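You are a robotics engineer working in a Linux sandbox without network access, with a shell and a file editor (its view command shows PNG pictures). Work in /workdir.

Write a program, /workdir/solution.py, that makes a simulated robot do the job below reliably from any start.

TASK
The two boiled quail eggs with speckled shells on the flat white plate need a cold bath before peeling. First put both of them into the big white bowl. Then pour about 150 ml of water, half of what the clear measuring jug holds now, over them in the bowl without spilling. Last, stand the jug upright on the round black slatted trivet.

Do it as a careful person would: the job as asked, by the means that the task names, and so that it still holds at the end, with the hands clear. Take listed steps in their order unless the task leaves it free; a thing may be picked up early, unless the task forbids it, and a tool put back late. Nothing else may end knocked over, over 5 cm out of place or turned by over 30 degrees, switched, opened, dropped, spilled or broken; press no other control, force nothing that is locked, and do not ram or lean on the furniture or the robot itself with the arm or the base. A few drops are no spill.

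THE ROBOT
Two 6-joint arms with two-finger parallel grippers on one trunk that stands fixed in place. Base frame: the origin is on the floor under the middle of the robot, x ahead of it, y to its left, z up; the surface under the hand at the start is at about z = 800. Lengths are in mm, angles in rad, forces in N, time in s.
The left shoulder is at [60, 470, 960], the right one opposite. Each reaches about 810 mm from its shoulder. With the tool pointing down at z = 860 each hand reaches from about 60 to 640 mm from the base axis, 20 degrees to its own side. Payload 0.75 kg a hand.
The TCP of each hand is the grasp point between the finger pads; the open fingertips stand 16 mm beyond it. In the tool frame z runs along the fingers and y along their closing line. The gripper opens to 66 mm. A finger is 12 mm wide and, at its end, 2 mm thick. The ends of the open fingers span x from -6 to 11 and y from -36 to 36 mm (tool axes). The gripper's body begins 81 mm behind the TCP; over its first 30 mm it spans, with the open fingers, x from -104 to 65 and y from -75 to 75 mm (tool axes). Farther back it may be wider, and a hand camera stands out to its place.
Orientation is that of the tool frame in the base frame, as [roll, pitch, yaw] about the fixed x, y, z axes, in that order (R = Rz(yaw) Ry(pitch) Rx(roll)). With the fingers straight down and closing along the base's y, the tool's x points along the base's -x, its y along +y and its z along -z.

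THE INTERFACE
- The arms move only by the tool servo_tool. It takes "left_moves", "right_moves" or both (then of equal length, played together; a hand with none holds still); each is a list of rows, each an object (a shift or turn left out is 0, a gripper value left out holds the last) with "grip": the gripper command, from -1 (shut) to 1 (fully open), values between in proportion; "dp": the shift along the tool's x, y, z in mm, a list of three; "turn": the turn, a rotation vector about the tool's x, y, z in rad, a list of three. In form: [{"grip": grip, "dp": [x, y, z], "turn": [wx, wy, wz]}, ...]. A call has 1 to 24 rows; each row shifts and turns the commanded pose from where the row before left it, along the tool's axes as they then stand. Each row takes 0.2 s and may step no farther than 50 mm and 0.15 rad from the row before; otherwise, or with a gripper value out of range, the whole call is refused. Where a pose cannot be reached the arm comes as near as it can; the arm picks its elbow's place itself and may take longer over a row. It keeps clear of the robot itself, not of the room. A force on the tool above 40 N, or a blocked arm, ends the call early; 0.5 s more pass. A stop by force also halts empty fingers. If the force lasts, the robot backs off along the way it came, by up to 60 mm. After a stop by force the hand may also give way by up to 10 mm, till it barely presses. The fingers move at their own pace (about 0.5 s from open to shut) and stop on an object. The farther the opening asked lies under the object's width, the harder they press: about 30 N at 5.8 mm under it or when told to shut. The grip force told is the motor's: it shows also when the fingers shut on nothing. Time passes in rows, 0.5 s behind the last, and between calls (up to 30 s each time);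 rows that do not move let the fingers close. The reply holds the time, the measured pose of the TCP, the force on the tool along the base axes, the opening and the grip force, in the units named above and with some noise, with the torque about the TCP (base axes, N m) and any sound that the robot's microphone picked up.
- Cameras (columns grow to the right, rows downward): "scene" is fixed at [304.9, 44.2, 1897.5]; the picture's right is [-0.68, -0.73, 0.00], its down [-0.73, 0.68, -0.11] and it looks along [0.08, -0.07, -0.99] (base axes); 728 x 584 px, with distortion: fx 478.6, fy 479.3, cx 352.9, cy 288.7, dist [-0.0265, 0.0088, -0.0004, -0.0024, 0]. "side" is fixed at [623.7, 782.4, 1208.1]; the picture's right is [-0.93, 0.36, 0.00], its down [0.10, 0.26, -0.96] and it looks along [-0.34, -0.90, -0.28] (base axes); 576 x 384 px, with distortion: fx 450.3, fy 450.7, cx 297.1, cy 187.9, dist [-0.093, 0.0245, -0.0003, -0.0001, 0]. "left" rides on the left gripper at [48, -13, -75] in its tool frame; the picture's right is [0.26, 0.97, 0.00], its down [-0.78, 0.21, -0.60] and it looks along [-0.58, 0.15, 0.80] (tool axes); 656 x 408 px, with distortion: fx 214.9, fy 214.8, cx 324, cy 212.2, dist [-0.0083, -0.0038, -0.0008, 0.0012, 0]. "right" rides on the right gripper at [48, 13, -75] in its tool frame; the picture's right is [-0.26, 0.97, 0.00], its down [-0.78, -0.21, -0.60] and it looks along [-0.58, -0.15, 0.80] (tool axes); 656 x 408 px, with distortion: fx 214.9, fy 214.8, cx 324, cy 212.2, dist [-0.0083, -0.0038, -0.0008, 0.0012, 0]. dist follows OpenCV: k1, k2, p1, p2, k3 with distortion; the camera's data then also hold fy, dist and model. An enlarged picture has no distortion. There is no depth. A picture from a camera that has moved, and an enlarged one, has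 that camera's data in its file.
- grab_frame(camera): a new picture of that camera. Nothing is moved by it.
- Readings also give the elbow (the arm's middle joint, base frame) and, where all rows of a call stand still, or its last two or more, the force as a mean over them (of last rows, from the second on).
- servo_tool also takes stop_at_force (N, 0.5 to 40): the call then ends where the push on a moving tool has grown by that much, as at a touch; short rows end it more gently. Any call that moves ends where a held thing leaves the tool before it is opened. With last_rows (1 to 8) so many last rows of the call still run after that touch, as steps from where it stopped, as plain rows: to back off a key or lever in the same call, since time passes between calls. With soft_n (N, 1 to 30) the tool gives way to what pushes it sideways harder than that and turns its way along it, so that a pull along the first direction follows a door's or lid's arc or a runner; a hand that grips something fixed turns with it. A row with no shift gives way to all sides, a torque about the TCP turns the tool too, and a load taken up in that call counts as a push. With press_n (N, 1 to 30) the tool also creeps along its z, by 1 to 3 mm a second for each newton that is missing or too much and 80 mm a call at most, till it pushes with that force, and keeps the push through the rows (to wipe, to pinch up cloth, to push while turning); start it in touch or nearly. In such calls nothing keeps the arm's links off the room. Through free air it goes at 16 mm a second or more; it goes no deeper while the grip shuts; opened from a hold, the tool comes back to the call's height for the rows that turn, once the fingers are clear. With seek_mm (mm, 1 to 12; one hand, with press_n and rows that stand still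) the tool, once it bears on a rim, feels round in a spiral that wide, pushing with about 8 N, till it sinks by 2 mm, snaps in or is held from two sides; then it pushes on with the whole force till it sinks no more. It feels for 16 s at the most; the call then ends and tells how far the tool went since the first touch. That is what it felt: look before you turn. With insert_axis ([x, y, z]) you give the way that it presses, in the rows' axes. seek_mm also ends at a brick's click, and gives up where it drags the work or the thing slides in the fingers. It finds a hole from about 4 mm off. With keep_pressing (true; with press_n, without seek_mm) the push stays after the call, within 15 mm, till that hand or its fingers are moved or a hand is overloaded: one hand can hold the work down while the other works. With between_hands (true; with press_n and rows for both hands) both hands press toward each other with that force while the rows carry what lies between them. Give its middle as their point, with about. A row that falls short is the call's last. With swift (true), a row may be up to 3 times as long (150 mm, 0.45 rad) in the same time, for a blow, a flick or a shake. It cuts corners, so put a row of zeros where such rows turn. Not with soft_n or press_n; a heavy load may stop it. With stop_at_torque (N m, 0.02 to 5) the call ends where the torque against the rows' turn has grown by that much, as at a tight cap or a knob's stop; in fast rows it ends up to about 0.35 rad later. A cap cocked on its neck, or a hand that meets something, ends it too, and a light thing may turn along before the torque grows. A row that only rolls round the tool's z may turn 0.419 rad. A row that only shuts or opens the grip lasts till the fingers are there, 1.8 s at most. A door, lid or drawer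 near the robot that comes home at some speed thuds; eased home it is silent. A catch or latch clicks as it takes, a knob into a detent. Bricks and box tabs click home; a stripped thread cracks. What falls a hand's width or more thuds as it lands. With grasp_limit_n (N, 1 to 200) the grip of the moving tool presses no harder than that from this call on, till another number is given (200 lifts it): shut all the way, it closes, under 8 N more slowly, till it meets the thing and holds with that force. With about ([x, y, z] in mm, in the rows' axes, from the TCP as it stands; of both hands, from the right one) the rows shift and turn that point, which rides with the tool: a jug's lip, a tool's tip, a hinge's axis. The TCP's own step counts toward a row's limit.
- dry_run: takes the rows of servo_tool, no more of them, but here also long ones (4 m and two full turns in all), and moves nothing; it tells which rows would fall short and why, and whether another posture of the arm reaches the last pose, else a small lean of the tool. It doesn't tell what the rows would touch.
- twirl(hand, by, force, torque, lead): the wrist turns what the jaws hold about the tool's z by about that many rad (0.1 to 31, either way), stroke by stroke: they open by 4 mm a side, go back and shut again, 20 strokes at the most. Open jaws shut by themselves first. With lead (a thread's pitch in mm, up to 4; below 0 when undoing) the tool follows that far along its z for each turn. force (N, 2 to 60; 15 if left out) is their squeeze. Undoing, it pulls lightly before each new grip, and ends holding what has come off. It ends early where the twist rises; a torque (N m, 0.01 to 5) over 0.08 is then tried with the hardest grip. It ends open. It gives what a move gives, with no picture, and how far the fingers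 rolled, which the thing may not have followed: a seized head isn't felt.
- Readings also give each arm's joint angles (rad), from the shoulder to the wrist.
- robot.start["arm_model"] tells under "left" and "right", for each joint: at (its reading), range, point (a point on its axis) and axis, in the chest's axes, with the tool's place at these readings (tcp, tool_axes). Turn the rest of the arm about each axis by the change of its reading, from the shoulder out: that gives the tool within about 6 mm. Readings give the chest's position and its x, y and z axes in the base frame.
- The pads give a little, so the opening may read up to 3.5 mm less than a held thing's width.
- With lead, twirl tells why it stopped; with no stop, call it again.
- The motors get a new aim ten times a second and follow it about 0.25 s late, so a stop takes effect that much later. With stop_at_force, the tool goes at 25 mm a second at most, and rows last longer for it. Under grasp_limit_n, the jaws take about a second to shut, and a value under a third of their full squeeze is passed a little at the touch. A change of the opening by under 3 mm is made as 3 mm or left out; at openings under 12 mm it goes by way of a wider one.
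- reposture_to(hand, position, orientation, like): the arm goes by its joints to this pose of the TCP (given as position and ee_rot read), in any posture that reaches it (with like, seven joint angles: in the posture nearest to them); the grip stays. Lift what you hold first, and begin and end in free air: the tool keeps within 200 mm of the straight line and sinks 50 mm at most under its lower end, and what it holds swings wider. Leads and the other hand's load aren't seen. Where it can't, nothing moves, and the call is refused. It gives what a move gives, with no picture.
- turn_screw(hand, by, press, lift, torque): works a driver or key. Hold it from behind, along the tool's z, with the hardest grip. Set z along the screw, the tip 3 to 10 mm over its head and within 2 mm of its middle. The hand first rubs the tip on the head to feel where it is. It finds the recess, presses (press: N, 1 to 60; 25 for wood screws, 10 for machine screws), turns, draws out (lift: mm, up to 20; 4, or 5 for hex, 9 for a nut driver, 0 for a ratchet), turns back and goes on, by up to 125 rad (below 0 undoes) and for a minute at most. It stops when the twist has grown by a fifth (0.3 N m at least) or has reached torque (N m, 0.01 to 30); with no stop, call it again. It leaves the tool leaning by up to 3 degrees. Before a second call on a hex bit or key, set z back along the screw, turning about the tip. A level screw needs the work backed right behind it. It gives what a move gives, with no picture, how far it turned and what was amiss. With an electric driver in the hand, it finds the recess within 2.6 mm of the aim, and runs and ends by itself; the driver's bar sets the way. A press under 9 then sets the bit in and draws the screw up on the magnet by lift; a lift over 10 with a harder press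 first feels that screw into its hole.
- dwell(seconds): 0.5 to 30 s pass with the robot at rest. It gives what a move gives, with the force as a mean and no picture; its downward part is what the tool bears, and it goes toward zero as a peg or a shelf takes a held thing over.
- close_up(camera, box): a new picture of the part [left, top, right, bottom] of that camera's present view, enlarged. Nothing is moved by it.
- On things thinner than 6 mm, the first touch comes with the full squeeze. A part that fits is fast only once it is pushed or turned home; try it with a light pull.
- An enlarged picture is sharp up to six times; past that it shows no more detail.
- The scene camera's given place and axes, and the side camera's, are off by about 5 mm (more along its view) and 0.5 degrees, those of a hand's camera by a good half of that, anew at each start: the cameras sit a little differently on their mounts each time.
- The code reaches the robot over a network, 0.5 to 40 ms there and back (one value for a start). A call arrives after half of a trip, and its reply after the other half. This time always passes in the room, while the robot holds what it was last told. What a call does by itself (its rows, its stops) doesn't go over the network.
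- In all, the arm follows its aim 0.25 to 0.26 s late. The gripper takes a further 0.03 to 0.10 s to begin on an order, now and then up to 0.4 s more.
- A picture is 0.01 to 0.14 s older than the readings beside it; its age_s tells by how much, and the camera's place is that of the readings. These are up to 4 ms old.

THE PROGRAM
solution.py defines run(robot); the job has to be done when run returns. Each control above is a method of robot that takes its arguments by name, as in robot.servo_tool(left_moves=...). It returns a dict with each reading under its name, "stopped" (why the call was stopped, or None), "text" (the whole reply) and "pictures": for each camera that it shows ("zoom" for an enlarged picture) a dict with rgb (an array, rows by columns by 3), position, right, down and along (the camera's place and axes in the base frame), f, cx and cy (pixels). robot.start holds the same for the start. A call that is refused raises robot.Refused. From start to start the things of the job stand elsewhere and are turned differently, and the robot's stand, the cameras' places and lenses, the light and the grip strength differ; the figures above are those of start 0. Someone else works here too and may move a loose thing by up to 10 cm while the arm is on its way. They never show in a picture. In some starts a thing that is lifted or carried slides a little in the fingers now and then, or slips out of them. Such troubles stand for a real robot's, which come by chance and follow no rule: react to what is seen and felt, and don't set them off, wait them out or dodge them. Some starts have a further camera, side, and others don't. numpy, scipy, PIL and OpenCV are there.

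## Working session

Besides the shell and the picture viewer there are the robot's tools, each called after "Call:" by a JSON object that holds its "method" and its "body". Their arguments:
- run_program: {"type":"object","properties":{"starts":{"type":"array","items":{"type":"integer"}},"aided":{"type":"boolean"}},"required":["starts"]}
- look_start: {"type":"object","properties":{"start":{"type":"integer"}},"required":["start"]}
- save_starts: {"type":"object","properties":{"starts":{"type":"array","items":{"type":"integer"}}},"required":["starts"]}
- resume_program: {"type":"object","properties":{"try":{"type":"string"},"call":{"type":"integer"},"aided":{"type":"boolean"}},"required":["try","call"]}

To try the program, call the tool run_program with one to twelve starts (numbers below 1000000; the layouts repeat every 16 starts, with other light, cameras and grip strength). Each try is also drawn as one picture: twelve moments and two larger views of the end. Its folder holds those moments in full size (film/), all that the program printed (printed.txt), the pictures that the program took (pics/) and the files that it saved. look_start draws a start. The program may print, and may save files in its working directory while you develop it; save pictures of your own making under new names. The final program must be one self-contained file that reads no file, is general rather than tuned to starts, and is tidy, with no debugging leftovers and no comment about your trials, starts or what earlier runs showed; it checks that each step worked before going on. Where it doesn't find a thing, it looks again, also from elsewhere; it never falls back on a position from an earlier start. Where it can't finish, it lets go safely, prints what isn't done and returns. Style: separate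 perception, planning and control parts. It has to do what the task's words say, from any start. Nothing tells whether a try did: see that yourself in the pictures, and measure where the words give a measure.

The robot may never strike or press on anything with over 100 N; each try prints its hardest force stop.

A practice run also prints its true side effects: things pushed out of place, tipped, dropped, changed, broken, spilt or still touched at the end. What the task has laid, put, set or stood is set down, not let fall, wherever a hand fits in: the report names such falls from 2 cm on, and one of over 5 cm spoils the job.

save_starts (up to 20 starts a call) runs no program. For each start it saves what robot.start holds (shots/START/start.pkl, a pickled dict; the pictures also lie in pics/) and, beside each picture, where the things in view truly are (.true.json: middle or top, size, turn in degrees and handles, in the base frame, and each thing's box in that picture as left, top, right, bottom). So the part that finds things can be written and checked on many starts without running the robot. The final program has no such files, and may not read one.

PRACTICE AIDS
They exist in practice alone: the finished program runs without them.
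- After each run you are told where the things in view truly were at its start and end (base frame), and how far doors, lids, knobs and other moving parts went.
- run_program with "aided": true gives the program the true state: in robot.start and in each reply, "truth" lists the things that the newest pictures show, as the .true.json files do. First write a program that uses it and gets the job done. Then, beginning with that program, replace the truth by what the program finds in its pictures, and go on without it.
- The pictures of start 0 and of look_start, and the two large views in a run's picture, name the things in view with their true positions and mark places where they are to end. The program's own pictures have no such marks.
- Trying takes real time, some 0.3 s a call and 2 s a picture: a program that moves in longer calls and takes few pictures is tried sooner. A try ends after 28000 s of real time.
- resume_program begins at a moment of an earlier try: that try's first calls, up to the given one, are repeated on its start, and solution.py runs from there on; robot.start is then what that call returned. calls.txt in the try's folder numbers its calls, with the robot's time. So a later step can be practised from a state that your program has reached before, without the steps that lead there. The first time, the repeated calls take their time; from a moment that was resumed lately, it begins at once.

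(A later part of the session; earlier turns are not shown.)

```bash
cd /workdir/dev; cat src/30_planning.py
```

```text
# ---------------------------------------------------------------------------------------------
# Planning
# ---------------------------------------------------------------------------------------------

def joints_for(hand, poses):
    """Joint angles for each pose, elbow up and wrist bent forward; out of reach the arm is straight."""
    wrist = wrist_of(poses) - SHOULDERS[hand]
    reach = np.linalg.norm(wrist, axis=-1)

    def corner(a, b, opposite):
        return np.arccos(np.clip((a * a + b * b - opposite * opposite) / (2 * a * b), -1, 1))

    waist = bearing(wrist)
    shoulder = np.arccos(wrist[..., 2] / reach) - corner(UPPER_ARM, reach, FOREARM) - ELBOW_BEND
    elbow = np.pi - corner(UPPER_ARM, FOREARM, reach) + ELBOW_BEND
    forearm = rot('z', waist) @ rot('y', shoulder + elbow - np.pi / 2)
    m = np.swapaxes(forearm, -1, -2) @ poses[..., :3, :3] @ rot('y', -np.pi / 2)
    return np.stack([waist, shoulder, elbow, np.arctan2(m[..., 1, 0], -m[..., 2, 0]),
                     np.arccos(np.clip(m[..., 0, 0], -1, 1)), np.arctan2(m[..., 0, 1], m[..., 0, 2])], -1)


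def within_reach(hand, frame, reach=FULL_REACH):
    """The pose, drawn toward the shoulder if the wrist would be farther from it than `reach`."""
    wrist = wrist_of(frame) - SHOULDERS[hand]
    return shifted(frame, wrist * min(0.0, reach / np.linalg.norm(wrist) - 1))


def elbow_for(hand, joints):
    lean = joints[..., 1:2] + ELBOW_BEND
    return SHOULDERS[hand] + UPPER_ARM * (np.sin(lean) * direction(joints[..., 0]) + np.cos(lean) * UP)


def pose_for(hand, joints):
    forearm = rot('z', joints[0]) @ rot('y', joints[1] + joints[2] - np.pi / 2)
    axes = forearm @ rot('x', joints[3]) @ rot('y', joints[4]) @ rot('x', joints[5]) @ rot('y', np.pi / 2)
    return pose(elbow_for(hand, joints) + FOREARM * forearm[:, 0] + HAND_LENGTH * axes[:, 2], axes)


def arm_balls(hand, poses):
    """Centres and radii of balls that cover the wrist, the forearm and the upper arm."""
    wrist, elbow = wrist_of(poses), elbow_for(hand, joints_for(hand, poses))
    chains = [(poses[:, :3, 3] - 125 * poses[:, :3, 2], wrist, 3), (wrist, elbow, 7), (elbow, SHOULDERS[hand], 6)]
    centres = np.stack([a + t * (b - a) for a, b, n in chains for t in np.arange(n) / n], 1)
    return centres, np.full(centres.shape[1], 34.0)


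def hand_points(hand, opening):
    """Points on the gripper's surface in the tool frame."""
    side = 1 if hand == 'right' else -1
    grid = itertools.product
    rail = [*grid((-20, 0, 20), np.linspace(-75, 75, 9), [-81]), *grid((-32, 32), np.linspace(-75, 75, 9), (-92, -104))]
    camera = [(x, 13 * side + y, z) for x, z in ((44, -84), (58, -71), (66, -84), (52, -96)) for y in (-12, 12)]
    mount = [(x, y, z) for x, z in ((-97, -100), (-104, -124), (-78, -108), (-58, -116), (-64, -142))
             for y in (-22, 0, 22)]
    return np.vstack([finger_points(opening, -1), finger_points(opening, 1), rail, camera, mount])


def jug_points():
    """Points on the jug's surface in its own frame."""
    rings = [circle(h * UP, np.interp(h, [0, JUG_HEIGHT], [JUG_BASE_RADIUS, JUG_RADIUS]), 16)
             for h in np.linspace(0, JUG_HEIGHT, 6)]
    handle = list(itertools.product([-HANDLE_RADIUS - 5], (-11, 11), (35, 60, 85, 110, 130)))
    return np.vstack([*rings, handle, LIP])


@dataclass
class Solid:
    """A thing that is round or square as seen from above, with its outline as (distance from the axis, height)."""
    axis: np.ndarray
    profile: list
    square: bool = False


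def post(axis, radius, top, square=False):
    return Solid(axis, [(0, top), (radius, top), (radius + 1, COUNTER)], square)


def obstacles(world, with_jug=True):
    things = [Solid(world.bowl, BOWL_PROFILE), Solid(world.plate, PLATE_PROFILE)]
    things += [post(cup, CUP_RADIUS + 1, CUP_RIM + 2) for cup in world.cups]
    if world.bowl is not None and world.plate is not None:
        things += [post(world.middle + place, half, top, square=True) for place, half, top in FITTINGS]
    if with_jug and world.jug is not None:
        foot, top = world.jug[:3, 3], world.jug[2, 3] + JUG_HEIGHT
        things += [post(foot, JUG_RADIUS + SPOUT_LENGTH, top), post(foot - 82 * world.jug[:3, 0], 22, top - 8)]
    return [thing for thing in things if thing.axis is not None]


def gap_to(points, things):
    """For each point, the distance to the nearest of the things; below zero inside one."""
    gap = np.full(points.shape[:-1], np.inf)
    for thing in things:
        corners = np.array(thing.profile, float)
        radius = abs(points - thing.axis)[..., :2].max(-1) if thing.square else span(points, thing.axis)
        near = (radius < corners[-1, 0] + 80) & (points[..., 2] < corners[:, 1].max() + 80)
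        flat = np.stack([radius[near], points[..., 2][near]], -1)[:, None]
        start, edge = corners[:-1], np.diff(corners, axis=0)
        along = np.clip(((flat - start) * edge).sum(-1) / (edge * edge).sum(-1), 0, 1)
        distance = np.linalg.norm(flat - start - along[..., None] * edge, axis=-1).min(-1)
        inside = flat[:, 0, 1] < np.interp(flat[:, 0, 0], *corners.T, right=-np.inf)
        gap[near] = np.minimum(gap[near], np.where(inside, -distance, distance))
    return gap


def clearance(hand, poses, carried, things):
    """The least distance of the arm, and of points `carried` in its tool frame, from the things and the robot."""
    points = transform(poses, carried)
    balls, radii = arm_balls(hand, poses)
    stand = np.maximum(points[..., 0] - STAND_FRONT, points[..., 2] - STAND_TOP)
    bases = [post(shoulder, 85, 1010) for shoulder in SHOULDERS.values()]
    bases.append(post(park_pose(OTHER_HAND[hand])[:3, 3], 125, 1400))
    upper_arm = np.linalg.norm(points[:, :, None] - balls[:, None, -6:], axis=-1) - 45
    return min(gaps.min() for gaps in (gap_to(points, things + bases), gap_to(balls, things) - radii, stand, upper_arm))


def strain(hand, poses):
    """0 for a way on which the arm is at ease, more near its limits, infinite past them."""
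    poses = np.asarray(poses)
    joints = joints_for(hand, poses)
    reach = np.linalg.norm(wrist_of(poses) - SHOULDERS[hand], axis=-1)
    margins = [(592 - reach.max()) / 40, (1.17 - joints[:, 1].max()) / 0.1, (2.95 - joints[:, 2].max()) / 0.25,
               (joints[:, 4].min() - 0.2) / 0.3, (2.12 - joints[:, 4].max()) / 0.15,
               (2.95 - abs(joints[:, [3, 5]]).max()) / 0.3, (2.4 - abs(joints[:, 0]).max()) / 0.3]
    if len(poses) > 1 and abs(np.diff(joints, axis=0)).max() > 1.5:
        return np.inf
    return sum(shortfall(margin) for margin in margins)


def overload(hand, poses, payload, weight, strength):
    """Cost of raising the shoulder, along a way, against more than its strength; `payload` is in the tool frame."""
    poses = np.asarray(poses)
    joints = joints_for(hand, poses)
    places = (elbow_for(hand, joints), wrist_of(poses), poses[:, :3, 3], transform(poses, payload)[:, 0])
    levers = [((place - SHOULDERS[hand]) * direction(joints[:, 0])).sum(-1) / 1000 for place in places]
    excess = np.maximum(np.dot((*ARM_WEIGHTS, weight), levers) - strength, 0)
    return 30 * np.maximum(-np.diff(joints[:, 1]), 0) @ excess[1:]


def shortfall(margin):
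    return np.inf if margin < 0 else (1 - min(margin, 1)) ** 2


def way_cost(hand, poses, carried, things, least=6.0):
    cost = strain(hand, poses)
    if np.isfinite(cost):
        cost += 2 * shortfall((clearance(hand, np.asarray(poses), carried, things) - least) / 22)
    return cost


def cheapest(options):
    """The (cost, choice) pairs that can be done, the best first."""
    return sorted((option for option in options if np.isfinite(option[0])), key=lambda option: option[0])


def park_pose(hand):
    """Folded back out of the overhead camera's way; the hand's camera has the robot's stand behind the fingers."""
    side = 1 if hand == 'right' else -1
    return pose(at_height(SHOULDERS[hand] + 290 * direction(1.66 * side), 1130), pointing_down(2.86 * side))


def lookout_poses(hand):
    """Poses from which a hand's camera overlooks its side of the counter."""
    headings = np.array([0.3, 0.75, 1.2]) * (1 if hand == 'right' else -1)
    return [pose(at_height(SHOULDERS[hand] + 380 * direction(heading), 1100), pointing_down(heading, 0.1))
            for heading in headings]


def joint_way(hand, start, goal, carried, things):
    """Poses of an even move of all joints, arched upward as far as the things below need; or None."""
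    first, last = joints_for(hand, np.array([start, goal]))
    least = min(25, clearance(hand, np.array([start, goal]), carried, things) - 1)
    count = int(max(abs(last - first) / (0.07, 0.07, 0.07, 0.12, 0.1, 0.12))) + 3
    for arch in (0.0, 0.15, 0.3, 0.5):
        poses = [pose_for(hand, first + t * (last - first) - np.sin(np.pi * t) * arch * np.eye(6)[1])
                 for t in np.linspace(0, 1, count)[1:]]
        if clearance(hand, np.array(poses), carried, things) >= least:
            return poses
    return None


EGG_IN_TOOL = np.array([2.0, 0.0, 8.5])
EGG_OPENING, EGG_RELEASE, EGG_SQUEEZE = 44.0, 38.0, 5.0
EGG_CARRY_HEIGHT = 950.0


def egg_pose(centre, heading, pitch, spin=0.0):
    axes = pointing_down(heading, pitch) @ rot('z', spin)
    return pose(centre - axes @ EGG_IN_TOOL, axes)


def over(frame, height):
    return shifted(frame, (height - frame[2, 3]) * UP)


def look_from(hand, low, rim, height=115.0):
    """The pose, above `low` or nearer to a dish, from which the hand's camera takes in the dish's rim."""
    place = at_height(nearer_to(low[:3, 3], rim, 50), max(EGG_CARRY_HEIGHT, rim[2] + height))
    return within_reach(hand, pose(place, low[:3, :3]), EASY_REACH + 8)


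def egg_way_cost(world, hand, low, opening, others):
    """Cost of going straight down to a pose at which the fingertips are just above what an egg lies on."""
    if not np.isfinite(strain(hand, [low])):
        return np.inf
    high = within_reach(hand, over(low, EGG_CARRY_HEIGHT), EASY_REACH)
    poses, points = np.array([high, *line(high, low, 40)]), hand_points(hand, opening)
    tips = points[:, 2] > -1
    cost = way_cost(hand, poses, points[~tips], obstacles(world), least=7)
    gap = gap_to(transform(low, points[tips]), obstacles(world)).min()
    nearest = gap_to(transform(low, points), [post(egg.centre, 16, egg.centre[2] + 12) for egg in others]).min()
    return cost + 2 * shortfall((gap + 6) / 10) + 2 * shortfall((nearest + 3) / 14)


def egg_pick_options(world, hand, egg):
    """Ways to pinch an egg across its width, as (heading, pitch)."""
    others = [other for other in world.eggs if other is not egg]
    options = []
    for flip, skew, pitch in itertools.product((0, np.pi), (0, -0.3, 0.3, -0.6, 0.6), (0, -0.25, 0.25, 0.38, 0.5)):
        heading = egg.yaw + flip + skew
        low = egg_pose(egg.centre, heading, pitch)
        cost = egg_way_cost(world, hand, low, EGG_OPENING, others) + 0.6 * world.doubt(hand, low)
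        options.append((cost + 3 * skew ** 2 + 2 * abs(pitch), (heading, pitch)))
    return cheapest(options)


def egg_place_options(world, hand):
    """Poses at which a held egg lies on the bowl's floor, beside the middle and clear of an egg already there.

    A bowl at the edge of the reach calls for a finer search, with the hand spun and the egg just above the floor.
    """
    others = [egg for egg in world.eggs if world.in_bowl(egg)]
    middle = at_height(world.bowl, BOWL_FLOOR + EGG_WIDTH / 2)
    outward = bearing(middle - SHOULDERS[hand])

    def option(side, radius, turn, pitch, spin, gap):
        spot = middle + radius * direction(outward + side) + gap * UP
        low = egg_pose(spot, outward + turn, pitch, spin)
        cost = 2 * shortfall((min((span(spot, egg.centre) for egg in others), default=np.inf) - 28) / 16)
        cost += egg_way_cost(world, hand, low, EGG_RELEASE, others) if np.isfinite(cost) else 0
        return cost + 0.3 * abs(turn) + pitch + 0.2 * abs(np.cos(side)) + 0.3 * abs(spin) + gap / 10, low

    plain = itertools.product(angles(8), [23], (0, -0.5, 0.5), (0, 0.25, 0.45, 0.6), [0], [0])
    fine = itertools.product(angles(12), (20, 32), [0], (0.15, 0.25, 0.35, 0.45, 0.55), (0, -0.7, 0.7), (0, 7))
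    options = cheapest(itertools.starmap(option, plain))
    return options if options and options[0][0] < 1.5 else cheapest([*options, *itertools.starmap(option, fine)])


def relay_spots(world):
    """Where an egg can lie on the way, as (price, centre): on the plate or, if need be, on the counter beside it."""
    under = at_height(world.plate, COUNTER + EGG_WIDTH / 2)
    beside = [spot for gap in (48, 85) for spot in circle(under, PLATE_RADIUS + gap, 24)]
    return ([(0.0, spot) for spot in circle(at_height(world.plate, PLATE_FLOOR + EGG_WIDTH / 2), 42, 12)]
            + [(2.0, spot) for spot in beside if spot[0] < world.middle[0] + 60 and world.is_free(spot, 40)])


def egg_relay_options(world, hand):
    """Poses at which a hand can lay an egg down so that the other hand can take it to the bowl."""
    other = OTHER_HAND[hand]
    options = []
    for place_cost, _ in egg_place_options(world, other)[:1]:
        for price, spot in relay_spots(world):
            yaw = bearing(spot - SHOULDERS[other])
            for pick_cost, _ in egg_pick_options(world, other, Egg(spot, yaw))[:1]:
                for low in (egg_pose(spot, heading, 0.0) for heading in (yaw, yaw + np.pi)):
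                    cost = egg_way_cost(world, hand, low, EGG_RELEASE, world.eggs)
                    options.append((price + place_cost + pick_cost + cost, low))
    return cheapest(options)


@dataclass
class EggMove:
    """Which hand takes which egg how and, if it can't reach the bowl, where it leaves the egg for the other hand."""
    hand: str
    egg: Egg
    heading: float
    pitch: float
    relay: np.ndarray = None


def plan_egg(world, relay_price=2.5):
    """The easiest next move of an egg toward the bowl; or None."""
    picks = [(cost, EggMove(hand, egg, *pick)) for hand in SHOULDERS for egg in world.eggs if not world.in_bowl(egg)
             for cost, pick in egg_pick_options(world, hand, egg)[:1]]
    places = {hand: egg_place_options(world, hand)[:1] for hand in SHOULDERS}
    options = cheapest((cost + more, move) for cost, move in picks for more, _ in places[move.hand])
    if not options or options[0][0] > relay_price:
        for cost, move in picks:
            rest = replace(world, eggs=[egg for egg in world.eggs if egg is not move.egg])
            options += [(cost + more + relay_price, replace(move, relay=low))
                        for more, low in egg_relay_options(rest, move.hand)[:1]]
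    return cheapest(options)[0][1] if options else None


@dataclass(frozen=True)
class HandleGrasp:
    """A pinch across the thickness of the jug's handle, from one side and slantwise from above."""
    hand: str
    side: int
    pitch: float
    skew: float = 0.0
    flip: bool = True

    OPENING = 28.0

    def in_jug(self, sag=0.0):
        """The tool's pose in the jug's frame, when the jug has sagged by `sag` toward its spout."""
        axes = pointing_down(self.side * np.pi / 2 + self.skew, self.pitch) @ rot('z', np.pi * self.flip)
        return pose(np.array([-HANDLE_RADIUS, 0, PINCH_HEIGHT]) - 2 * axes[:, 2], rot('y', -sag) @ axes)

    def approach(self, jug):
        """The poses above the jug, at the start of the last stretch, and at the pinch."""
        pinch = jug @ self.in_jug()
        ready = shifted(pinch, -62 * pinch[:3, 2])
        return [shifted(ready, (50 if self.flip else 90) * UP), ready, pinch]

    def viewpoint(self, world):
        """Where to look at the jug from; a camera under the fingers draws back and looks down, if there is room."""
        above = self.approach(world.jug)[0]
        away = 55 * UP - 70 * direction(bearing(above[:3, 2]))
        for share, nod in () if self.flip else itertools.product((1.0, 0.6, 0.0), (0.25, 0.12)):
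            way = line(above, shifted(above, share * away) @ pose(axes=rot('y', nod)))
            if way_cost(self.hand, way, hand_points(self.hand, self.OPENING), obstacles(world)) < 1.5:
                return way[-1]
        return above

    def price(self):
        return abs(self.pitch - 0.98) * 3 + abs(self.skew) * 6

    def effort(self, poses, filling, strength):
        """Cost to the shoulder of taking the jug through the poses."""
        middle = transform(np.linalg.inv(self.in_jug(SAG)), 45 * UP)
        return overload(self.hand, poses, middle, JUG_WEIGHT[filling], strength)

    def load(self, sag):
        """Points of the gripper and of the jug in it, in the tool frame."""
        jug = transform(np.linalg.inv(self.in_jug(sag)), jug_points())
        return np.vstack([hand_points(self.hand, HANDLE_THICKNESS), jug])


SAG = 0.09
CARRY_HEIGHT = 935.0
DRY_TILT, STEEPEST_TILT, POURED_PER_RAD = 0.9, 1.36, 1000.0
HANDLE_GRASPS = [HandleGrasp(*choice) for choice in
                 itertools.product(SHOULDERS, (-1, 1), (0.87, 0.96, 1.08), (0.0, -0.12, 0.12), (False, True))]


def pouring_pose(target, heading, tilt):
    """The jug's pose at a tilt, with its lip just short of the target and its wall clear of the bowl's rim."""
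    slope = tilt + 0.14
    height = BOWL_RIM + 36 * np.cos(tilt) ** 0.5 + min(146 * np.cos(slope), 100 / np.tan(slope))
    axes = rot('z', heading) @ rot('y', tilt)
    return pose(at_height(target - 20 * direction(heading), height) - axes @ LIP, axes)


def swing(hand, start, goal, long_way=False):
    """Poses that carry a jug upright from `start` to `goal`; it rises early and sinks late."""
    shoulder = SHOULDERS[hand]
    a, b = wrist_of(start) - shoulder, wrist_of(goal) - shoulder
    waist = wrap(bearing(b) - bearing(a))
    change = goal[:3, :3] @ start[:3, :3].T
    spin = wrap(bearing(change[:, 0]) - waist)
    spin = waist + spin - long_way * np.sign(spin) * 2 * np.pi
    rest = rotation_vector(start[:3, :3].T @ rot('z', -spin) @ goal[:3, :3])
    count = int(max(np.linalg.norm(b - a) / 25, abs(spin) / 0.12)) + 2
    poses = []
    for t in np.linspace(0, 1, count):
        axes = rot('z', t * spin) @ start[:3, :3] @ rotation(t * rest)
        rise = t ** 4 if b[2] < a[2] else 1 - (1 - t) ** 4
        radius = (1 - t) * np.hypot(*a[:2]) + t * np.hypot(*b[:2])
        wrist = shoulder + radius * direction(bearing(a) + t * waist) + (a[2] + rise * (b[2] - a[2])) * UP
        poses.append(pose(wrist + HAND_LENGTH * axes[:, 2], axes))
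    return poses


def carry_way(world, grasp, start, goal):
    """The better way round for a held jug, as (cost, poses)."""
    things, load = obstacles(world, with_jug=False), grasp.load(SAG)
    for long_way in (False, True):
        poses = swing(grasp.hand, start, goal, long_way)
        cost = way_cost(grasp.hand, poses, load, things, least=10)
        if np.isfinite(cost):
            return 0.3 * cost + 0.01 * len(poses), poses
    return np.inf, None


def lifted(grasp, jug, height=CARRY_HEIGHT):
    return shifted(jug, (height - jug[2, 3]) * UP) @ grasp.in_jug(SAG)


def rest_cost(world, grasp, jug, height, taking):
    """Cost of taking the jug from a pose, or leaving it there, by way of a height straight above it."""
    above, ready, pinch = grasp.approach(jug)
    away = above if taking else shifted(ready, 40 * UP)
    empty = [away, *line(away, ready, 45), *line(ready, pinch, 20)]
    loaded = [pinch, *line(pinch, lifted(grasp, jug, height), 45)]
    if not np.isfinite(strain(grasp.hand, empty + loaded)):
        return np.inf
    things = obstacles(world, with_jug=False)
    return max(way_cost(grasp.hand, empty, hand_points(grasp.hand, grasp.OPENING), things),
               way_cost(grasp.hand, loaded, grasp.load(0), things))


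def pour_options(world, grasp, eye, strength):
    """Headings from which the jug can be tipped over the bowl while the water stays in view of `eye`."""
    things, load, held = obstacles(world, with_jug=False), grasp.load(SAG), grasp.in_jug(SAG)
    shore = circle(at_height(world.bowl, BOWL_FLOOR + 15), 70, 24)
    options = []
    for heading in angles(24):
        poses = np.array([pouring_pose(world.bowl, heading, tilt) @ held for tilt in np.linspace(0, 1.35, 10)])
        cost = way_cost(grasp.hand, poses, load, things, least=8)
        if np.isfinite(cost):
            balls, radii = arm_balls(grasp.hand, poses[-2:-1])
            gripper = transform(poses[-2], hand_points(grasp.hand, HANDLE_THICKNESS))
            seen = in_sight(eye, shore, np.vstack([balls[0], gripper]), np.r_[radii, np.full(len(gripper), 14.0)])
            cost += grasp.effort(poses, 'full', strength) + grasp.effort(poses[::-1], 'half', strength)
            options.append((cost + 3 * shortfall((seen.mean() - 0.35) / 0.55), heading))
    return cheapest(options)


def in_sight(eye, points, centres, radii):
    """Which of the points are not hidden from the eye by any of the balls."""
    rays = points - eye
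    rays /= np.linalg.norm(rays, axis=-1, keepdims=True)
    return (np.linalg.norm(np.cross((centres - eye)[None], rays[:, None]), axis=-1) > radii).all(1)


def trivet_options(world, grasp):
    """Poses on the trivet at which the jug can be left, each with the height to come in at."""
    inward = direction(bearing(SHOULDERS[grasp.hand] - world.trivet))
    options = []
    for yaw, offset in itertools.product(angles(36), (0.0, 16.0)):
        jug = pose(world.trivet + offset * inward, rot('z', yaw))
        if np.isfinite(strain(grasp.hand, [jug @ grasp.in_jug()])):
            for height, price in ((CARRY_HEIGHT, 0.0), (TRIVET_TOP + 55, 0.1)):
                options.append((rest_cost(world, grasp, jug, height, False) + price + offset / 25, (jug, height)))
    return cheapest(options)


def stopping_places(world):
    """Where the jug can be stood down on the way: where it is, and on the free counter between there and the bowl."""
    here = world.jug[:3, 3]
    turns = bearing(here - world.bowl) + np.array([-0.2, 0.0, 0.2])
    beside = at_height(world.bowl, COUNTER) + (BOWL_RADIUS + JUG_RADIUS + 28) * direction(turns)
    return [here] + [place for place in beside
                     if 30 < span(place, here) < 160 and place[0] < here[0] + 20 and world.is_free(place, JUG_RADIUS)]


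@dataclass
class Turn:
    """Turning the jug on the spot by a pinch across its rim: the tool's poses, and how the jug is left."""
    hand: str
    way: list
    rest: np.ndarray

    OPENING = 40.0

    @property
    def above(self):
        return shifted(self.way[0], 70 * UP)


def turn_options(world):
    """For each heading to which the jug can be turned without its handle meeting anything, the easiest turn."""
    things = obstacles(world, with_jug=False)
    pinches = [pose(axes=rot('z', place)) @ pose((JUG_RADIUS - 2, 0, JUG_HEIGHT - 8), rot('y', JUG_TAPER))
               @ pose(axes=pointing_down(side * np.pi / 2))
               for place, side in itertools.product((-2.1, -1.55, -1.0, 1.0, 1.55, 2.1), (-1, 1))]

    def option(jugs, hand, pinch):
        turn = Turn(hand, list(jugs @ pinch), jugs[-1])
        cost = way_cost(hand, [turn.above, *turn.way], hand_points(hand, Turn.OPENING), things)
        return cost + 0.03 * len(jugs) + 0.6 * world.doubt(hand, turn.way[0]), turn

    options = []
    for sense, count in itertools.product((-1, 1), range(6, 37, 3)):
        jugs = np.array([world.jug @ pose(axes=rot('z', sense * np.radians(5 * step))) for step in range(count + 1)])
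        gaps = gap_to(transform(jugs, jug_points()), things).min(1)
        if gaps.min() > min(gaps[0], 8) - 1:
            options += cheapest(option(jugs, hand, pinch) for hand in SHOULDERS for pinch in pinches)[:1]
    return cheapest(options)


@dataclass
class Leg:
    """One spell of holding the jug: how it is held, the heading to pour at (or None) and where it is left."""
    grasp: HandleGrasp
    heading: float
    rest: np.ndarray
    height: float


class JugPlanner:
    """Finds the way to pour and to bring the jug to the trivet.

    Where no one grasp serves for all of it, the jug is turned and stood down on the way for a new grasp.
    Where the handle is hard to get at, the jug is first turned on the spot.
    Each search gives (cost, step), and `full` tells whether the water is still to be poured.
    """
    NONE, STOP_PRICE, TURN_PRICE = (np.inf, None), 2.2, 5.5

    def __init__(self, world, eye, strength):
        self.world, self.strength = world, strength
        self.stops = [pose(place, rot('z', yaw)) for place in stopping_places(world) for yaw in angles(24)]
        self.pours = cache(lambda grasp: pour_options(world, grasp, eye, strength)[:8])
        self.trivet_rests = cache(lambda grasp: trivet_options(world, grasp))
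        self.after_stop = cache(lambda stop, full: self.take(self.stops[stop], full, self.to_trivet, 8.0)[0])

    def plan(self, full):
        """The next leg or turn for a jug that stands."""
        best = self.first_leg(self.world.jug, full, np.inf)
        if best[0] > self.TURN_PRICE + 1.5:
            for cost, turn in turn_options(self.world):
                cost += self.TURN_PRICE
                cost += self.first_leg(turn.rest, full, best[0] - cost)[0]
                best = min(best, (cost, turn), key=lambda found: found[0])
        return best

    def first_leg(self, jug, full, bound):
        return self.with_stop_if_need_be(self.take(jug, full, self.to_trivet, bound),
                                         lambda direct: self.take(jug, full, self.to_stop, min(bound, direct)))

    def plan_on(self, grasp, start, full):
        """The rest of the leg for a jug that is held."""
        return self.with_stop_if_need_be(self.to_trivet(grasp, start, full, np.inf),
                                         lambda direct: self.to_stop(grasp, start, full, direct))

    def with_stop_if_need_be(self, direct, search):
        return direct if direct[0] < self.STOP_PRICE + 1 else min(direct, search(direct[0]), key=lambda found: found[0])

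    def take(self, jug, full, onward, bound):
        best = self.NONE
        for cost, grasp in cheapest((rest_cost(self.world, grasp, jug, CARRY_HEIGHT, True) + grasp.price(), grasp)
                                    for grasp in HANDLE_GRASPS):
            pinch, top = jug @ grasp.in_jug(), lifted(grasp, jug)
            cost += self.effort(grasp, line(pinch, top), full) + 1.2 * self.world.doubt(grasp.hand, pinch)
            if cost < bound - 0.3:
                more, leg = onward(grasp, top, full, bound - cost)
                if cost + more < bound:
                    best, bound = (cost + more, leg), cost + more
        return best

    def to_trivet(self, grasp, start, full, bound):
        return self.route(grasp, start, full, full, self.trivet_rests(grasp), bound)

    def to_stop(self, grasp, start, full, bound):
        best = self.NONE
        costs = cheapest((rest_cost(self.world, grasp, stop, CARRY_HEIGHT, False) + self.STOP_PRICE
                          + span(stop[:3, 3], self.world.jug[:3, 3]) / 200, index)
                         for index, stop in enumerate(self.stops))
        for pour in (True, False) if full else (False,):
            if not pour or self.pours(grasp):
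                rests = cheapest((cost + self.after_stop(index, full and not pour), (self.stops[index], CARRY_HEIGHT))
                                 for cost, index in costs if cost < bound - 0.5)
                best = min(best, self.route(grasp, start, full, pour, rests, bound), key=lambda found: found[0])
                bound = min(bound, best[0])
        return best

    def route(self, grasp, start, full, pour, rests, bound):
        """The best way under `bound` from the tool pose `start`, by a pour if asked, to one of the rests."""
        best = self.NONE
        if not rests or rests[0][0] >= bound:
            return best
        for cost, heading in self.pours(grasp) if pour else [(0.0, None)]:
            via = start
            if pour and cost + rests[0][0] < bound:
                via = pouring_pose(self.world.bowl, heading, 0.0) @ grasp.in_jug(SAG)
                cost += self.carrying(grasp, start, via, full)
            for price, (rest, height) in rests[:30]:
                if cost + price >= bound - 0.2:
                    break
                total = cost + price + self.carrying(grasp, via, lifted(grasp, rest, height), full and not pour)
                if total < bound:
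                    best, bound = (total, Leg(grasp, heading, rest, height)), total
        return best

    def carrying(self, grasp, start, goal, full):
        cost, poses = carry_way(self.world, grasp, start, goal)
        return cost + self.effort(grasp, poses, full) if poses else cost

    def effort(self, grasp, poses, full):
        return grasp.effort(poses, 'full' if full else 'half', self.strength)
```

```bash
cd /workdir/dev; sed -n 1,330p src/40_control.py
```

```text
# ---------------------------------------------------------------------------------------------
# Control
# ---------------------------------------------------------------------------------------------

class Trouble(Exception):
    """A step did not go as planned; the robot has to look again before it goes on, at most `tries` times."""

    def __init__(self, reason, tries=5):
        super().__init__(reason)
        self.tries = tries


class Camera:
    """Takes pictures and finds the things of the job in them."""

    def __init__(self, robot, name, put_right=lambda view: view):
        self.robot, self.name, self.put_right = robot, name, put_right
        self.view = View(robot.start['pictures'][name])

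    def grab(self):
        return View(self.robot.grab_frame(camera=self.name)['pictures'][self.name])

    def look(self):
        self.view = self.put_right(self.grab())
        return self.view

    def zoom(self, centre, radius):
        box = self.view.box_around(circle(centre, radius, 16))
        return self.put_right(View(self.robot.close_up(camera=self.name, box=box)['pictures']['zoom']))

    def trivet(self, last_seen):
        guesses = itertools.chain([] if last_seen is None else [last_seen], trivet_guesses(self.view))
        found = (fit_trivet(self.zoom(guess, 125), guess) for guess in guesses)
        return next((trivet for trivet in found if trivet is not None), None)

    def jug(self, trivet):
        for guess in jug_guesses(self.view):
            if trivet is not None and span(guess, trivet) < TRIVET_RADIUS:
                guess = level_with(self.view, guess, TRIVET_TOP + JUG_HEIGHT)
            jug = fit_jug(self.zoom(guess, 115), guess)
            if jug is not None:
                return jug
        return None

    def eggs(self, world):
        """The eggs in the bowl, on the plate and, if some are still missing, on the counter nearby."""
        eggs = []
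        for dish, floor, radius in ((world.bowl, BOWL_FLOOR, 70), (world.plate, PLATE_FLOOR, 88)):
            if dish is not None:
                middle = at_height(dish, floor + EGG_WIDTH / 2)
                eggs += find_eggs(self.zoom(middle, 110), middle, radius)
        if len(eggs) < EGG_COUNT and world.plate is not None:
            for guess in loose_egg_guesses(self.view, world.plate):
                if gap_to(guess[None], obstacles(world))[0] > -25:
                    eggs += find_eggs(self.zoom(guess, 80), guess, 25)[:1]
        return eggs[:EGG_COUNT]

    def fill_in(self, world, before, with_eggs):
        """Adds to the world what it still lacks and a new picture shows; tells whether it is complete."""
        view = self.look()
        if world.bowl is None:
            world.bowl = find_white_disc(view, BOWL_RADIUS, BOWL_RIM)
        if world.plate is None:
            world.plate = find_white_disc(view, PLATE_RADIUS, PLATE_RIM)
        if world.trivet is None:
            world.trivet = self.trivet(before.trivet)
        if world.jug is None:
            world.jug = self.jug(world.trivet)
        if not world.cups:
            world.cups = [cup for cup in find_cups(view) if world.jug is None or span(cup, world.jug[:3, 3]) > 80]
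        if with_eggs and len(world.eggs) < EGG_COUNT:
            world.eggs += [egg for egg in self.eggs(world)
                           if all(span(egg.centre, known.centre) > 22 for known in world.eggs)]
        return world.is_laid_out() and (not with_eggs or len(world.eggs) >= EGG_COUNT)


class Arm:
    """One arm.

    Goals are true poses; `error` (from the hand's camera) and `lag` (from the readings) turn them into commands.
    `seat` is the camera's pose in the tool frame.
    While the fingers are shut, `taken_at` is the pose at which they took hold; `grasp` is how they hold the jug.
    """

    def __init__(self, robot, hand):
        self.robot, self.hand = robot, hand
        self.camera = Camera(robot, hand, self.put_right)
        self.note(robot.start)
        self.command = self.reading
        self.seat, self.seat_is_checked = np.linalg.inv(self.reading) @ self.camera.view.frame, False
        self.error, self.lag = np.zeros(6), np.zeros(6)
        self.taken_at, self.grasp, self.stalls = None, None, 0

    def note(self, reply):
        axes = Rotation.from_euler('xyz', reply[self.hand + '_ee_rot']).as_matrix()
        self.reading = pose(reply[self.hand + '_position'], axes)
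        self.opening = reply[self.hand + '_grip_width']

    @property
    def pose(self):
        """Where the tool is believed to be."""
        return plus(self.reading, self.error)

    @property
    def tcp(self):
        return self.pose[:3, 3]

    @property
    def jug(self):
        """Where a jug that is held is believed to be."""
        return self.pose @ np.linalg.inv(self.grasp.in_jug(SAG))

    def put_right(self, view):
        """A picture of the hand's camera with the fingers blanked out, and from where the hand is believed to be."""
        view.place(self.pose @ self.seat)
        for side in (-1, 1):
            view.hide(transform(self.pose, finger_points(self.opening, side)[:-4]))
        return view

    def check_seat(self):
        """Corrects the camera's seat by where it sees the open fingers."""
        view = self.camera.grab()
        view.place(self.seat)
        motion = sight_fingers(view, self.opening)
        if motion is not None:
            self.seat, self.seat_is_checked = motion @ self.seat, True

    def correct(self, motion):
        """Takes over an error that the hand's last picture has shown."""
        self.error = difference(motion @ self.pose, self.reading)
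        self.camera.view.place(self.pose @ self.seat)

    def sight_dish(self, centre, radius):
        """Corrects the hand by a look at a dish; tells whether the dish was there."""
        motion = sight_dish(self.camera.look(), self.tcp, centre, radius)
        if motion is not None:
            self.correct(motion)
        return motion is not None

    def send(self, rows, **options):
        reply = self.robot.servo_tool(**{self.hand + '_moves': rows}, **options)
        self.note(reply)
        if reply['stopped'] or 'out of reach' in reply['text']:
            self.command, self.lag = self.reading, np.zeros(6)
            self.stalls += self.holds_handle()
            raise Trouble(f'the {self.hand} arm ' + ('was stopped' if reply['stopped'] else 'has fallen short'))

    def follow(self, goals, step=40.0, turn=0.13):
        """Moves through the poses, at most `step` and `turn` a row."""
        commands = [self.command]
        for goal in goals:
            commands += line(commands[-1], within_reach(self.hand, plus(plus(goal, -self.error), self.lag)), step, turn)
        moves = [np.linalg.inv(a) @ b for a, b in zip(commands, commands[1:])]
        rows = [{'dp': move[:3, 3].tolist(), 'turn': rotation_vector(move[:3, :3]).tolist()} for move in moves]
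        for first in range(0, len(rows), 24):
            self.send(rows[first:first + 24])
        self.command = commands[-1]

    def miss(self, goal):
        return difference(goal, self.pose)

    def take_up(self, goal, gain=0.8):
        """Adds to later commands what the soft joints have left the tool short of the goal."""
        limit = np.array([22, 22, 26, 0.09, 0.09, 0.09])
        self.lag = np.clip(self.lag + gain * self.miss(goal), -limit, limit)

    def reach(self, goal, step=15.0, stages=1, tries=1):
        """Goes straight to the goal in stages, making up for the lag after each, and tries again while it is off."""
        length = np.linalg.norm(goal[:3, 3] - self.tcp)
        for stage in line(self.pose, goal, length / stages + 1e-3, np.inf)[:-1] + tries * [goal]:
            self.follow([stage], step, 0.07)
            off = np.linalg.norm(self.miss(stage)[:3])
            self.take_up(stage)
            if self.taken_at is None and self.lag[2] < -18:
                raise Trouble(f'something is in the way of the {self.hand} hand')
            if stage is goal and off < 2.5:
                break

    def rise(self, goal, step=20.0):
        """Goes up; the lag then lies the other way than on the way down."""
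        self.lag = np.r_[max(self.lag[2], 8.0) * UP, 0, 0, 0]
        self.reach(goal, step)

    def rise_to(self, height):
        if self.tcp[2] < height - 18:
            self.rise(within_reach(self.hand, over(self.pose, height), EASY_REACH))

    def travel(self, goal, world):
        """Takes the hand through free air to a pose, from higher up if there is no way otherwise."""
        for height in (EGG_CARRY_HEIGHT, 1040, 1120):
            self.rise_to(height)
            way = joint_way(self.hand, self.command, goal, hand_points(self.hand, self.opening + 10), obstacles(world))
            if way is not None:
                self.error, self.lag = np.zeros(6), np.zeros(6)
                return self.follow(way, 25.0 if self.holds_egg() else 48.0, 0.145)
        raise Trouble(f'the {self.hand} arm has no free way')

    def open_to(self, opening):
        self.taken_at = None
        self.send([{'grip': 2 * opening / FULL_OPENING - 1}])

    def close(self, force):
        self.taken_at = self.pose
        self.send([{'grip': -1.0}], grasp_limit_n=force)
        self.wait(0.5)

    def wait(self, seconds):
        self.note(self.robot.dwell(seconds=seconds))

    def holds_egg(self):
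        return self.taken_at is not None and self.grasp is None and 18 < self.opening < 38

    def holds_handle(self):
        return self.taken_at is not None and self.grasp is not None and 5 < self.opening < 17


class Job:
    """Looks, takes the next step, and looks again, until all is done."""

    def __init__(self, robot):
        self.arms = {hand: Arm(robot, hand) for hand in SHOULDERS}
        self.overhead = Camera(robot, 'scene')
        self.world = World()
        self.content, self.poured, self.blind_tilt = 2 * PORTION, 0.0, DRY_TILT + 0.26
        self.troubles, self.is_stuck = Counter(), False

    @property
    def wanted(self):
        """Midway between the amount that the task names and half of what the jug was seen to hold."""
        return (PORTION + np.clip(self.content / 2, 0.85 * PORTION, 1.15 * PORTION)) / 2

    @property
    def level(self):
        return level_for(self.content - self.poured)

    def eggs_are_in(self):
        return self.poured > 0 or sum(map(self.world.in_bowl, self.world.eggs)) >= EGG_COUNT

    def needs_water(self):
        return self.poured < self.wanted - 15

    def jug_is_on_trivet(self):
        world = self.world
        return world.jug is not None and world.trivet is not None and span(world.jug[:3, 3], world.trivet) < 32

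    def undone(self):
        steps = {'the eggs are not both in the bowl': self.world.bowl is None or not self.eggs_are_in(),
                 'the water is not poured': self.needs_water(),
                 'the jug is not on the trivet': not self.jug_is_on_trivet()}
        return [step for step, is_open in steps.items() if is_open]

    def do(self):
        """Goes on until all is done, or until the same trouble keeps coming back."""
        for _ in range(16):
            try:
                self.put_back()
                self.survey()
                if not self.undone():
                    break
                if self.eggs_are_in():
                    self.move_jug()
                else:
                    self.move_egg()
            except Trouble as trouble:
                self.note(trouble)
            if self.is_stuck:
                break
        with suppress(Trouble):
            self.put_back()
            self.park()

    def note(self, trouble):
        print(f'Looking again, because {trouble}.')
        self.troubles[str(trouble)] += 1
        self.is_stuck |= self.troubles[str(trouble)] >= trouble.tries

    @contextmanager
    def attempt(self, arm, frame):
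        """Notes it if taking hold at a pose fails, so that the next plan prefers another."""
        try:
            yield
        except Trouble:
            self.world.failures.append((arm.hand, frame))
            raise

    def put_back(self):
        """Returns what a hand still holds to where it was taken."""
        for arm in self.arms.values():
            if arm.holds_egg():
                self.put_egg_back(arm)
            elif arm.holds_handle():
                self.put_jug_back(arm)

    # Looking

    def park(self):
        for arm in self.arms.values():
            if np.linalg.norm(arm.reading[:3, 3] - park_pose(arm.hand)[:3, 3]) > 30:
                arm.travel(park_pose(arm.hand), self.world)
                if not arm.seat_is_checked:
                    arm.check_seat()

    def vantage_points(self, world):
        """The overhead camera, twice, and then each hand's camera from above the counter."""
        yield from 2 * [self.overhead]
        for arm in self.arms.values():
            arm.open_to(FULL_OPENING)
            for lookout in lookout_poses(arm.hand):
                arm.travel(lookout, world)
                if world.dish_near(arm.tcp):
                    arm.sight_dish(*world.dish_near(arm.tcp))
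                yield arm.camera
            self.park()

    def survey(self):
        """Finds everything anew, with the hands out of the way."""
        self.park()
        world = World(failures=self.world.failures)
        for camera in self.vantage_points(world):
            if camera.fill_in(world, self.world, with_eggs=not self.poured):
                break
        self.world = world
        self.park()
        if not world.is_laid_out():
            raise Trouble('not everything could be found', tries=2)
        if self.poured:
            self.measure_water()
        elif self.eggs_are_in():
            self.measure_content()
```

```bash
cd /workdir/dev; sed -n 330,660p src/40_control.py
```

```text
    def measure_content(self):
        view = self.overhead.zoom(transform(self.world.jug, JUG_HEIGHT * UP)[0], 115)
        self.content = water_in_jug(view, self.world.jug) or self.content

    def measure_water(self):
        water = water_in_bowl(self.overhead.zoom(self.world.bowl, 135), self.world.bowl)
        if water is None:
            raise Trouble('the bowl is not to be seen where it was')
        self.poured = water or self.poured

    def bowl_has_moved(self):
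        """Sees from overhead whether the bowl stands elsewhere now, while a hand is busy, and notes where."""
        world = self.world
        bowl = find_white_disc(self.overhead.look(), BOWL_RADIUS, BOWL_RIM, near=world.bowl)
        if bowl is None or span(bowl, world.bowl) < 8:
            return False
        world.eggs = [Egg(egg.centre + world.in_bowl(egg) * (bowl - world.bowl), egg.yaw) for egg in world.eggs]
        world.bowl = bowl
        return True

    def trivet_has_moved(self):
        trivet = fit_trivet(self.overhead.zoom(self.world.trivet, 210), self.world.trivet, 120)
        if trivet is None or span(trivet, self.world.trivet) < 8:
            return False
        self.world.trivet = trivet
        return True

    def follow_up(self):
        return self.bowl_has_moved() | self.trivet_has_moved()

    # The eggs

    def move_egg(self):
        move = plan_egg(self.world)
        if move is None:
            raise Trouble('no egg that is left can be found and reached')
        arm = self.arms[move.hand]
        with self.attempt(arm, egg_pose(move.egg.centre, move.heading, move.pitch)):
            self.pick_egg(arm, move.egg, move.heading, move.pitch)
        if move.relay is not None:
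            return self.put_egg(arm, move.relay)
        for _ in range(3):
            places = egg_place_options(self.world, arm.hand)
            if not places:
                raise Trouble('the bowl is out of reach')
            try:
                return self.put_egg(arm, places[0][1])
            except Trouble as trouble:
                if not arm.holds_egg():
                    raise
                self.note(trouble)
                arm.travel(look_from(arm.hand, arm.taken_at, self.world.plate), self.world)
                self.bowl_has_moved()

    def find_dish(self, arm, low):
        """Brings the hand over the dish nearest to a pose and corrects it by the rim; tells whether that was seen."""
        centre, radius = self.world.dish_near(low[:3, 3])
        for height in (115, 200):
            arm.travel(look_from(arm.hand, low, centre, height), self.world)
            if arm.sight_dish(centre, radius):
                return True
        return False

    def egg_seen(self, view, egg, within):
        eggs = [found for found in find_eggs(view, egg.centre, 45) if span(found.centre, egg.centre) < within]
        if not eggs:
            raise Trouble('the egg is no longer where it was')
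        return min(eggs, key=lambda found: span(found.centre, egg.centre))

    def pick_egg(self, arm, egg, heading, pitch):
        arm.grasp = None
        arm.open_to(EGG_OPENING)
        if not self.find_dish(arm, egg_pose(egg.centre, heading, pitch)):
            raise Trouble('the dish is not under the hand')
        if span(egg.centre, self.world.dish_near(egg.centre)[0]) > 80:
            arm.reach(over(egg_pose(egg.centre, heading, pitch), EGG_CARRY_HEIGHT), 30)
            arm.camera.look()
        egg = self.egg_seen(arm.camera.view, egg, 22)
        try:
            arm.reach(shifted(egg_pose(egg.centre, heading, pitch), 42 * UP), stages=2)
            low = egg_pose(self.egg_seen(arm.camera.look(), egg, 15).centre, heading, pitch)
            arm.reach(shifted(low, 24 * UP), 8, tries=2)
            arm.reach(low, 6, stages=2, tries=2)
            arm.close(EGG_SQUEEZE)
        finally:
            arm.rise_to(EGG_CARRY_HEIGHT)
        if not arm.holds_egg():
            raise Trouble('the egg is not in the fingers')

    def put_egg(self, arm, low):
        """Carries the egg to a dish, makes sure of where that is, and lays the egg in it."""
        if not self.find_dish(arm, low):
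            raise Trouble('the dish is not under the hand')
        if not arm.holds_egg():
            raise Trouble('the egg has slipped out')
        rim, _ = self.world.dish_near(low[:3, 3])
        arm.reach(over(low, rim[2] + 45), 15, stages=2)
        if self.bowl_has_moved():
            raise Trouble('the bowl has been moved')
        self.lay_egg(arm, low)

    def put_egg_back(self, arm):
        self.find_dish(arm, arm.taken_at)
        self.lay_egg(arm, arm.taken_at)

    def lay_egg(self, arm, low):
        arm.reach(shifted(low, 20 * UP), 12, stages=3)
        arm.reach(shifted(low, 2 * UP), 6, stages=2, tries=2)
        arm.open_to(EGG_RELEASE)
        arm.rise_to(EGG_CARRY_HEIGHT)

    # The jug

    def planner(self):
        """A planner that asks less of the shoulders for each time that an arm has stalled with the jug."""
        strength = SHOULDER_STRENGTH - 0.6 * sum(arm.stalls for arm in self.arms.values())
        return JugPlanner(self.world, self.overhead.view.eye, strength)

    def move_jug(self):
        step = self.planner().plan(self.needs_water())[1]
        if step is None:
            raise Trouble('the jug cannot be reached or brought to its place', tries=2)
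        if isinstance(step, Turn):
            self.turn_jug(step)
        else:
            self.use_jug(step)

    def turn_jug(self, turn):
        """Pinches the rim and turns the jug where it stands."""
        arm, pinch = self.arms[turn.hand], turn.way[0]
        arm.grasp = None
        arm.open_to(turn.OPENING)
        with self.attempt(arm, pinch):
            arm.travel(turn.above, self.world)
            self.see_jug(arm, afresh=True)
            try:
                arm.reach(shifted(pinch, 38 * UP), tries=2)
                arm.reach(pinch, 8, stages=2, tries=2)
                arm.close(15)
                arm.follow(eased(turn.way, 6, 0.06))
            finally:
                arm.open_to(turn.OPENING)
                arm.rise_to(turn.above[2, 3])

    def use_jug(self, leg):
        """Takes the jug, pours if the plan says so, and stands it down again."""
        arm = self.arms[leg.grasp.hand]
        with self.attempt(arm, self.world.jug @ leg.grasp.in_jug()):
            self.take_jug(arm, leg.grasp)
            self.lift_jug(arm)
        for _ in range(4):
            try:
                if leg.heading is not None:
                    self.pour(arm, leg.heading)
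                return self.stand_jug(arm, leg)
            except Trouble as trouble:
                if not arm.holds_handle():
                    raise
                self.note(trouble)
                self.hold_upright(arm)
                self.follow_up()
                leg = self.planner().plan_on(arm.grasp, arm.pose, self.needs_water())[1]
                if leg is None:
                    raise Trouble('the jug has to be taken in another way') from trouble

    def see_jug(self, arm, afresh):
        motion = sight_jug(arm.camera.look(), arm.pose, self.world.jug, self.level, afresh)
        if motion is None:
            raise Trouble('the jug is not to be seen where it was')
        arm.correct(motion)
        if np.linalg.norm(arm.error[:3]) > 36:
            raise Trouble('the jug has been moved')

    def take_jug(self, arm, grasp):
        """Pinches the handle; fingers that shut too far have only its edge, and go in deeper."""
        above, ready, pinch = grasp.approach(self.world.jug)
        arm.grasp = grasp
        arm.open_to(grasp.OPENING)
        arm.travel(grasp.viewpoint(self.world), self.world)
        self.see_jug(arm, afresh=True)
        arm.reach(above, 25)
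        try:
            for _ in range(3):
                arm.reach(ready, 20, tries=2)
                self.see_jug(arm, afresh=False)
                if abs(arm.miss(ready)[:3] @ ready[:3, 1]) < 4:
                    break
            arm.reach(pinch, 8, stages=3, tries=2)
            arm.close(200)
            if arm.holds_handle() and arm.opening < HANDLE_THICKNESS - 0.2:
                arm.open_to(grasp.OPENING)
                arm.reach(shifted(pinch, 6 * pinch[:3, 2]), 4, tries=2)
                arm.close(200)
            if not arm.holds_handle():
                raise Trouble('the handle is not in the fingers')
        except Trouble:
            self.let_go(arm, self.world.jug)
            raise

    def lift_jug(self, arm):
        jug = self.world.jug
        arm.lag = np.array([0, 0, 12.0, 0, 0, 0])
        arm.reach(lifted(arm.grasp, jug, jug[2, 3] + 35), 6)
        if not arm.holds_handle():
            self.let_go(arm, arm.jug)
            raise Trouble('the jug has slipped out')
        self.glide(arm, [arm.pose, lifted(arm.grasp, jug)], 10)

    def let_go(self, arm, jug):
        ready = arm.grasp.approach(jug)[1]
        arm.open_to(arm.grasp.OPENING)
        arm.lag = np.array([0, 0, 6.0, 0, 0, 0])
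        arm.reach(ready, 10, stages=2)
        arm.reach(shifted(ready, 50 * UP), 25)

    def hold_upright(self, arm):
        arm.rise(lifted(arm.grasp, pose(arm.jug[:3, 3], rot('z', bearing(arm.jug[:3, 0])))), 12)

    def carry_jug(self, arm, goal):
        self.glide(arm, carry_way(self.world, arm.grasp, arm.pose, goal)[1] or swing(arm.hand, arm.pose, goal), 16)

    def glide(self, arm, way, step):
        """Takes the jug along a way without a jerk."""
        arm.follow(eased(way, step, 0.07))
        arm.take_up(way[-1])
        if not arm.holds_handle():
            raise Trouble('the jug has slipped out')

    def pour(self, arm, heading):
        """Tips the jug by small steps until the bowl shows the wanted amount."""
        def tipped(start, end):
            tilts = np.linspace(start, end, int(abs(end - start) / 0.05) + 2)[1:]
            return [pouring_pose(self.world.bowl, heading, tilt) @ arm.grasp.in_jug(SAG) for tilt in tilts]

        self.carry_jug(arm, tipped(0, 0)[-1])
        self.measure_water()
        self.see_held_rim(arm)
        tilt, first = 0.0, DRY_TILT + self.poured / POURED_PER_RAD
        try:
            for goal in np.linspace(0, first, 4)[1:]:
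                way, tilt = tipped(tilt, goal), goal
                arm.follow(way)
                arm.take_up(way[-1])
            for _ in range(60):
                before = self.poured
                self.measure_water()
                missing, rise = self.wanted - self.poured, self.poured - before
                if missing < 4:
                    break
                if tilt > (STEEPEST_TILT if self.poured else self.blind_tilt):
                    self.blind_tilt = min(tilt + 0.05, STEEPEST_TILT)
                    raise Trouble('the bowl is not seen to fill')
                if missing > 3 * rise:
                    step = np.clip(0.3 * missing / POURED_PER_RAD, 0.008, 0.025)
                    way, tilt = tipped(tilt, tilt + step), tilt + step
                    arm.follow(way)
                arm.wait(1.8)
        finally:
            arm.lag[2] += 6
            arm.follow(tipped(tilt, 0))
        arm.take_up(tipped(0, 0)[-1])
        self.measure_water()
        if self.needs_water():
            raise Trouble('there is too little water in the bowl')

    def see_held_rim(self, arm):
        """Corrects the hand by where the overhead camera sees the rim of the jug in it."""
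        rim = transform(arm.jug, JUG_HEIGHT * UP)[0]
        clearness, seen = find_rim(self.overhead.zoom(rim, 115), rim, 40)
        if clearness > 0.18 and span(seen, rim) < 40:
            arm.error[:3] += seen - rim

    def see_held_foot(self, arm):
        """Corrects the hand by the water in the jug, which shows where the foot is even if the jug hangs askew."""
        water = transform(arm.jug, self.level * UP)[0]
        clearness, seen = find_water(self.overhead.zoom(water, 115), water, self.level, 45)
        if clearness > 0.4 and span(seen, water) < 50:
            arm.error[:3] += seen - water
        else:
            self.see_held_rim(arm)

    def stand_jug(self, arm, leg):
        """Carries the jug to its rest, makes sure that nothing has been moved there, and sets it down."""
        rest = leg.rest
        if self.follow_up():
            raise Trouble('something has been moved')
        self.carry_jug(arm, lifted(arm.grasp, rest, leg.height))
        arm.reach(lifted(arm.grasp, rest, rest[2, 3] + 45), 12, stages=2)
        if self.follow_up():
            raise Trouble('something has been moved')
        self.see_held_foot(arm)
        self.lower_jug(arm, rest)

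    def put_jug_back(self, arm):
        if span(arm.tcp, arm.taken_at[:3, 3]) > 30:
            self.hold_upright(arm)
            self.carry_jug(arm, lifted(arm.grasp, self.world.jug))
        self.lower_jug(arm, self.world.jug)

    def lower_jug(self, arm, rest):
        """Lowers the jug by small steps until the hand no longer follows, and lets go."""
        def gap():
            return arm.jug[2, 3] - rest[2, 3]

        sinking_lag = np.clip(arm.lag[2], -6.0, 0.0)
        if gap() > 32:
            arm.reach(lifted(arm.grasp, rest, rest[2, 3] + 32), 8, tries=3)
        arm.lag[2] = sinking_lag
        for height in np.arange(min(gap(), 32) - 4, -44, -4):
            goal = lifted(arm.grasp, rest, rest[2, 3] + height)
            arm.follow([goal], 2)
            if arm.miss(goal)[2] < -8 - max(0.0, gap() - 10):
                self.world.jug = rest
                return self.let_go(arm, arm.jug)
        raise Trouble('the jug has found nothing to stand on')


def run(robot):
    job = Job(robot)
    job.do()
    if job.undone():
        print(f'Not done: {"; ".join(job.undone())}.')
    else:
        print(f'Done, with about {job.poured:.0f} of {job.content:.0f} ml in the bowl.')
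```

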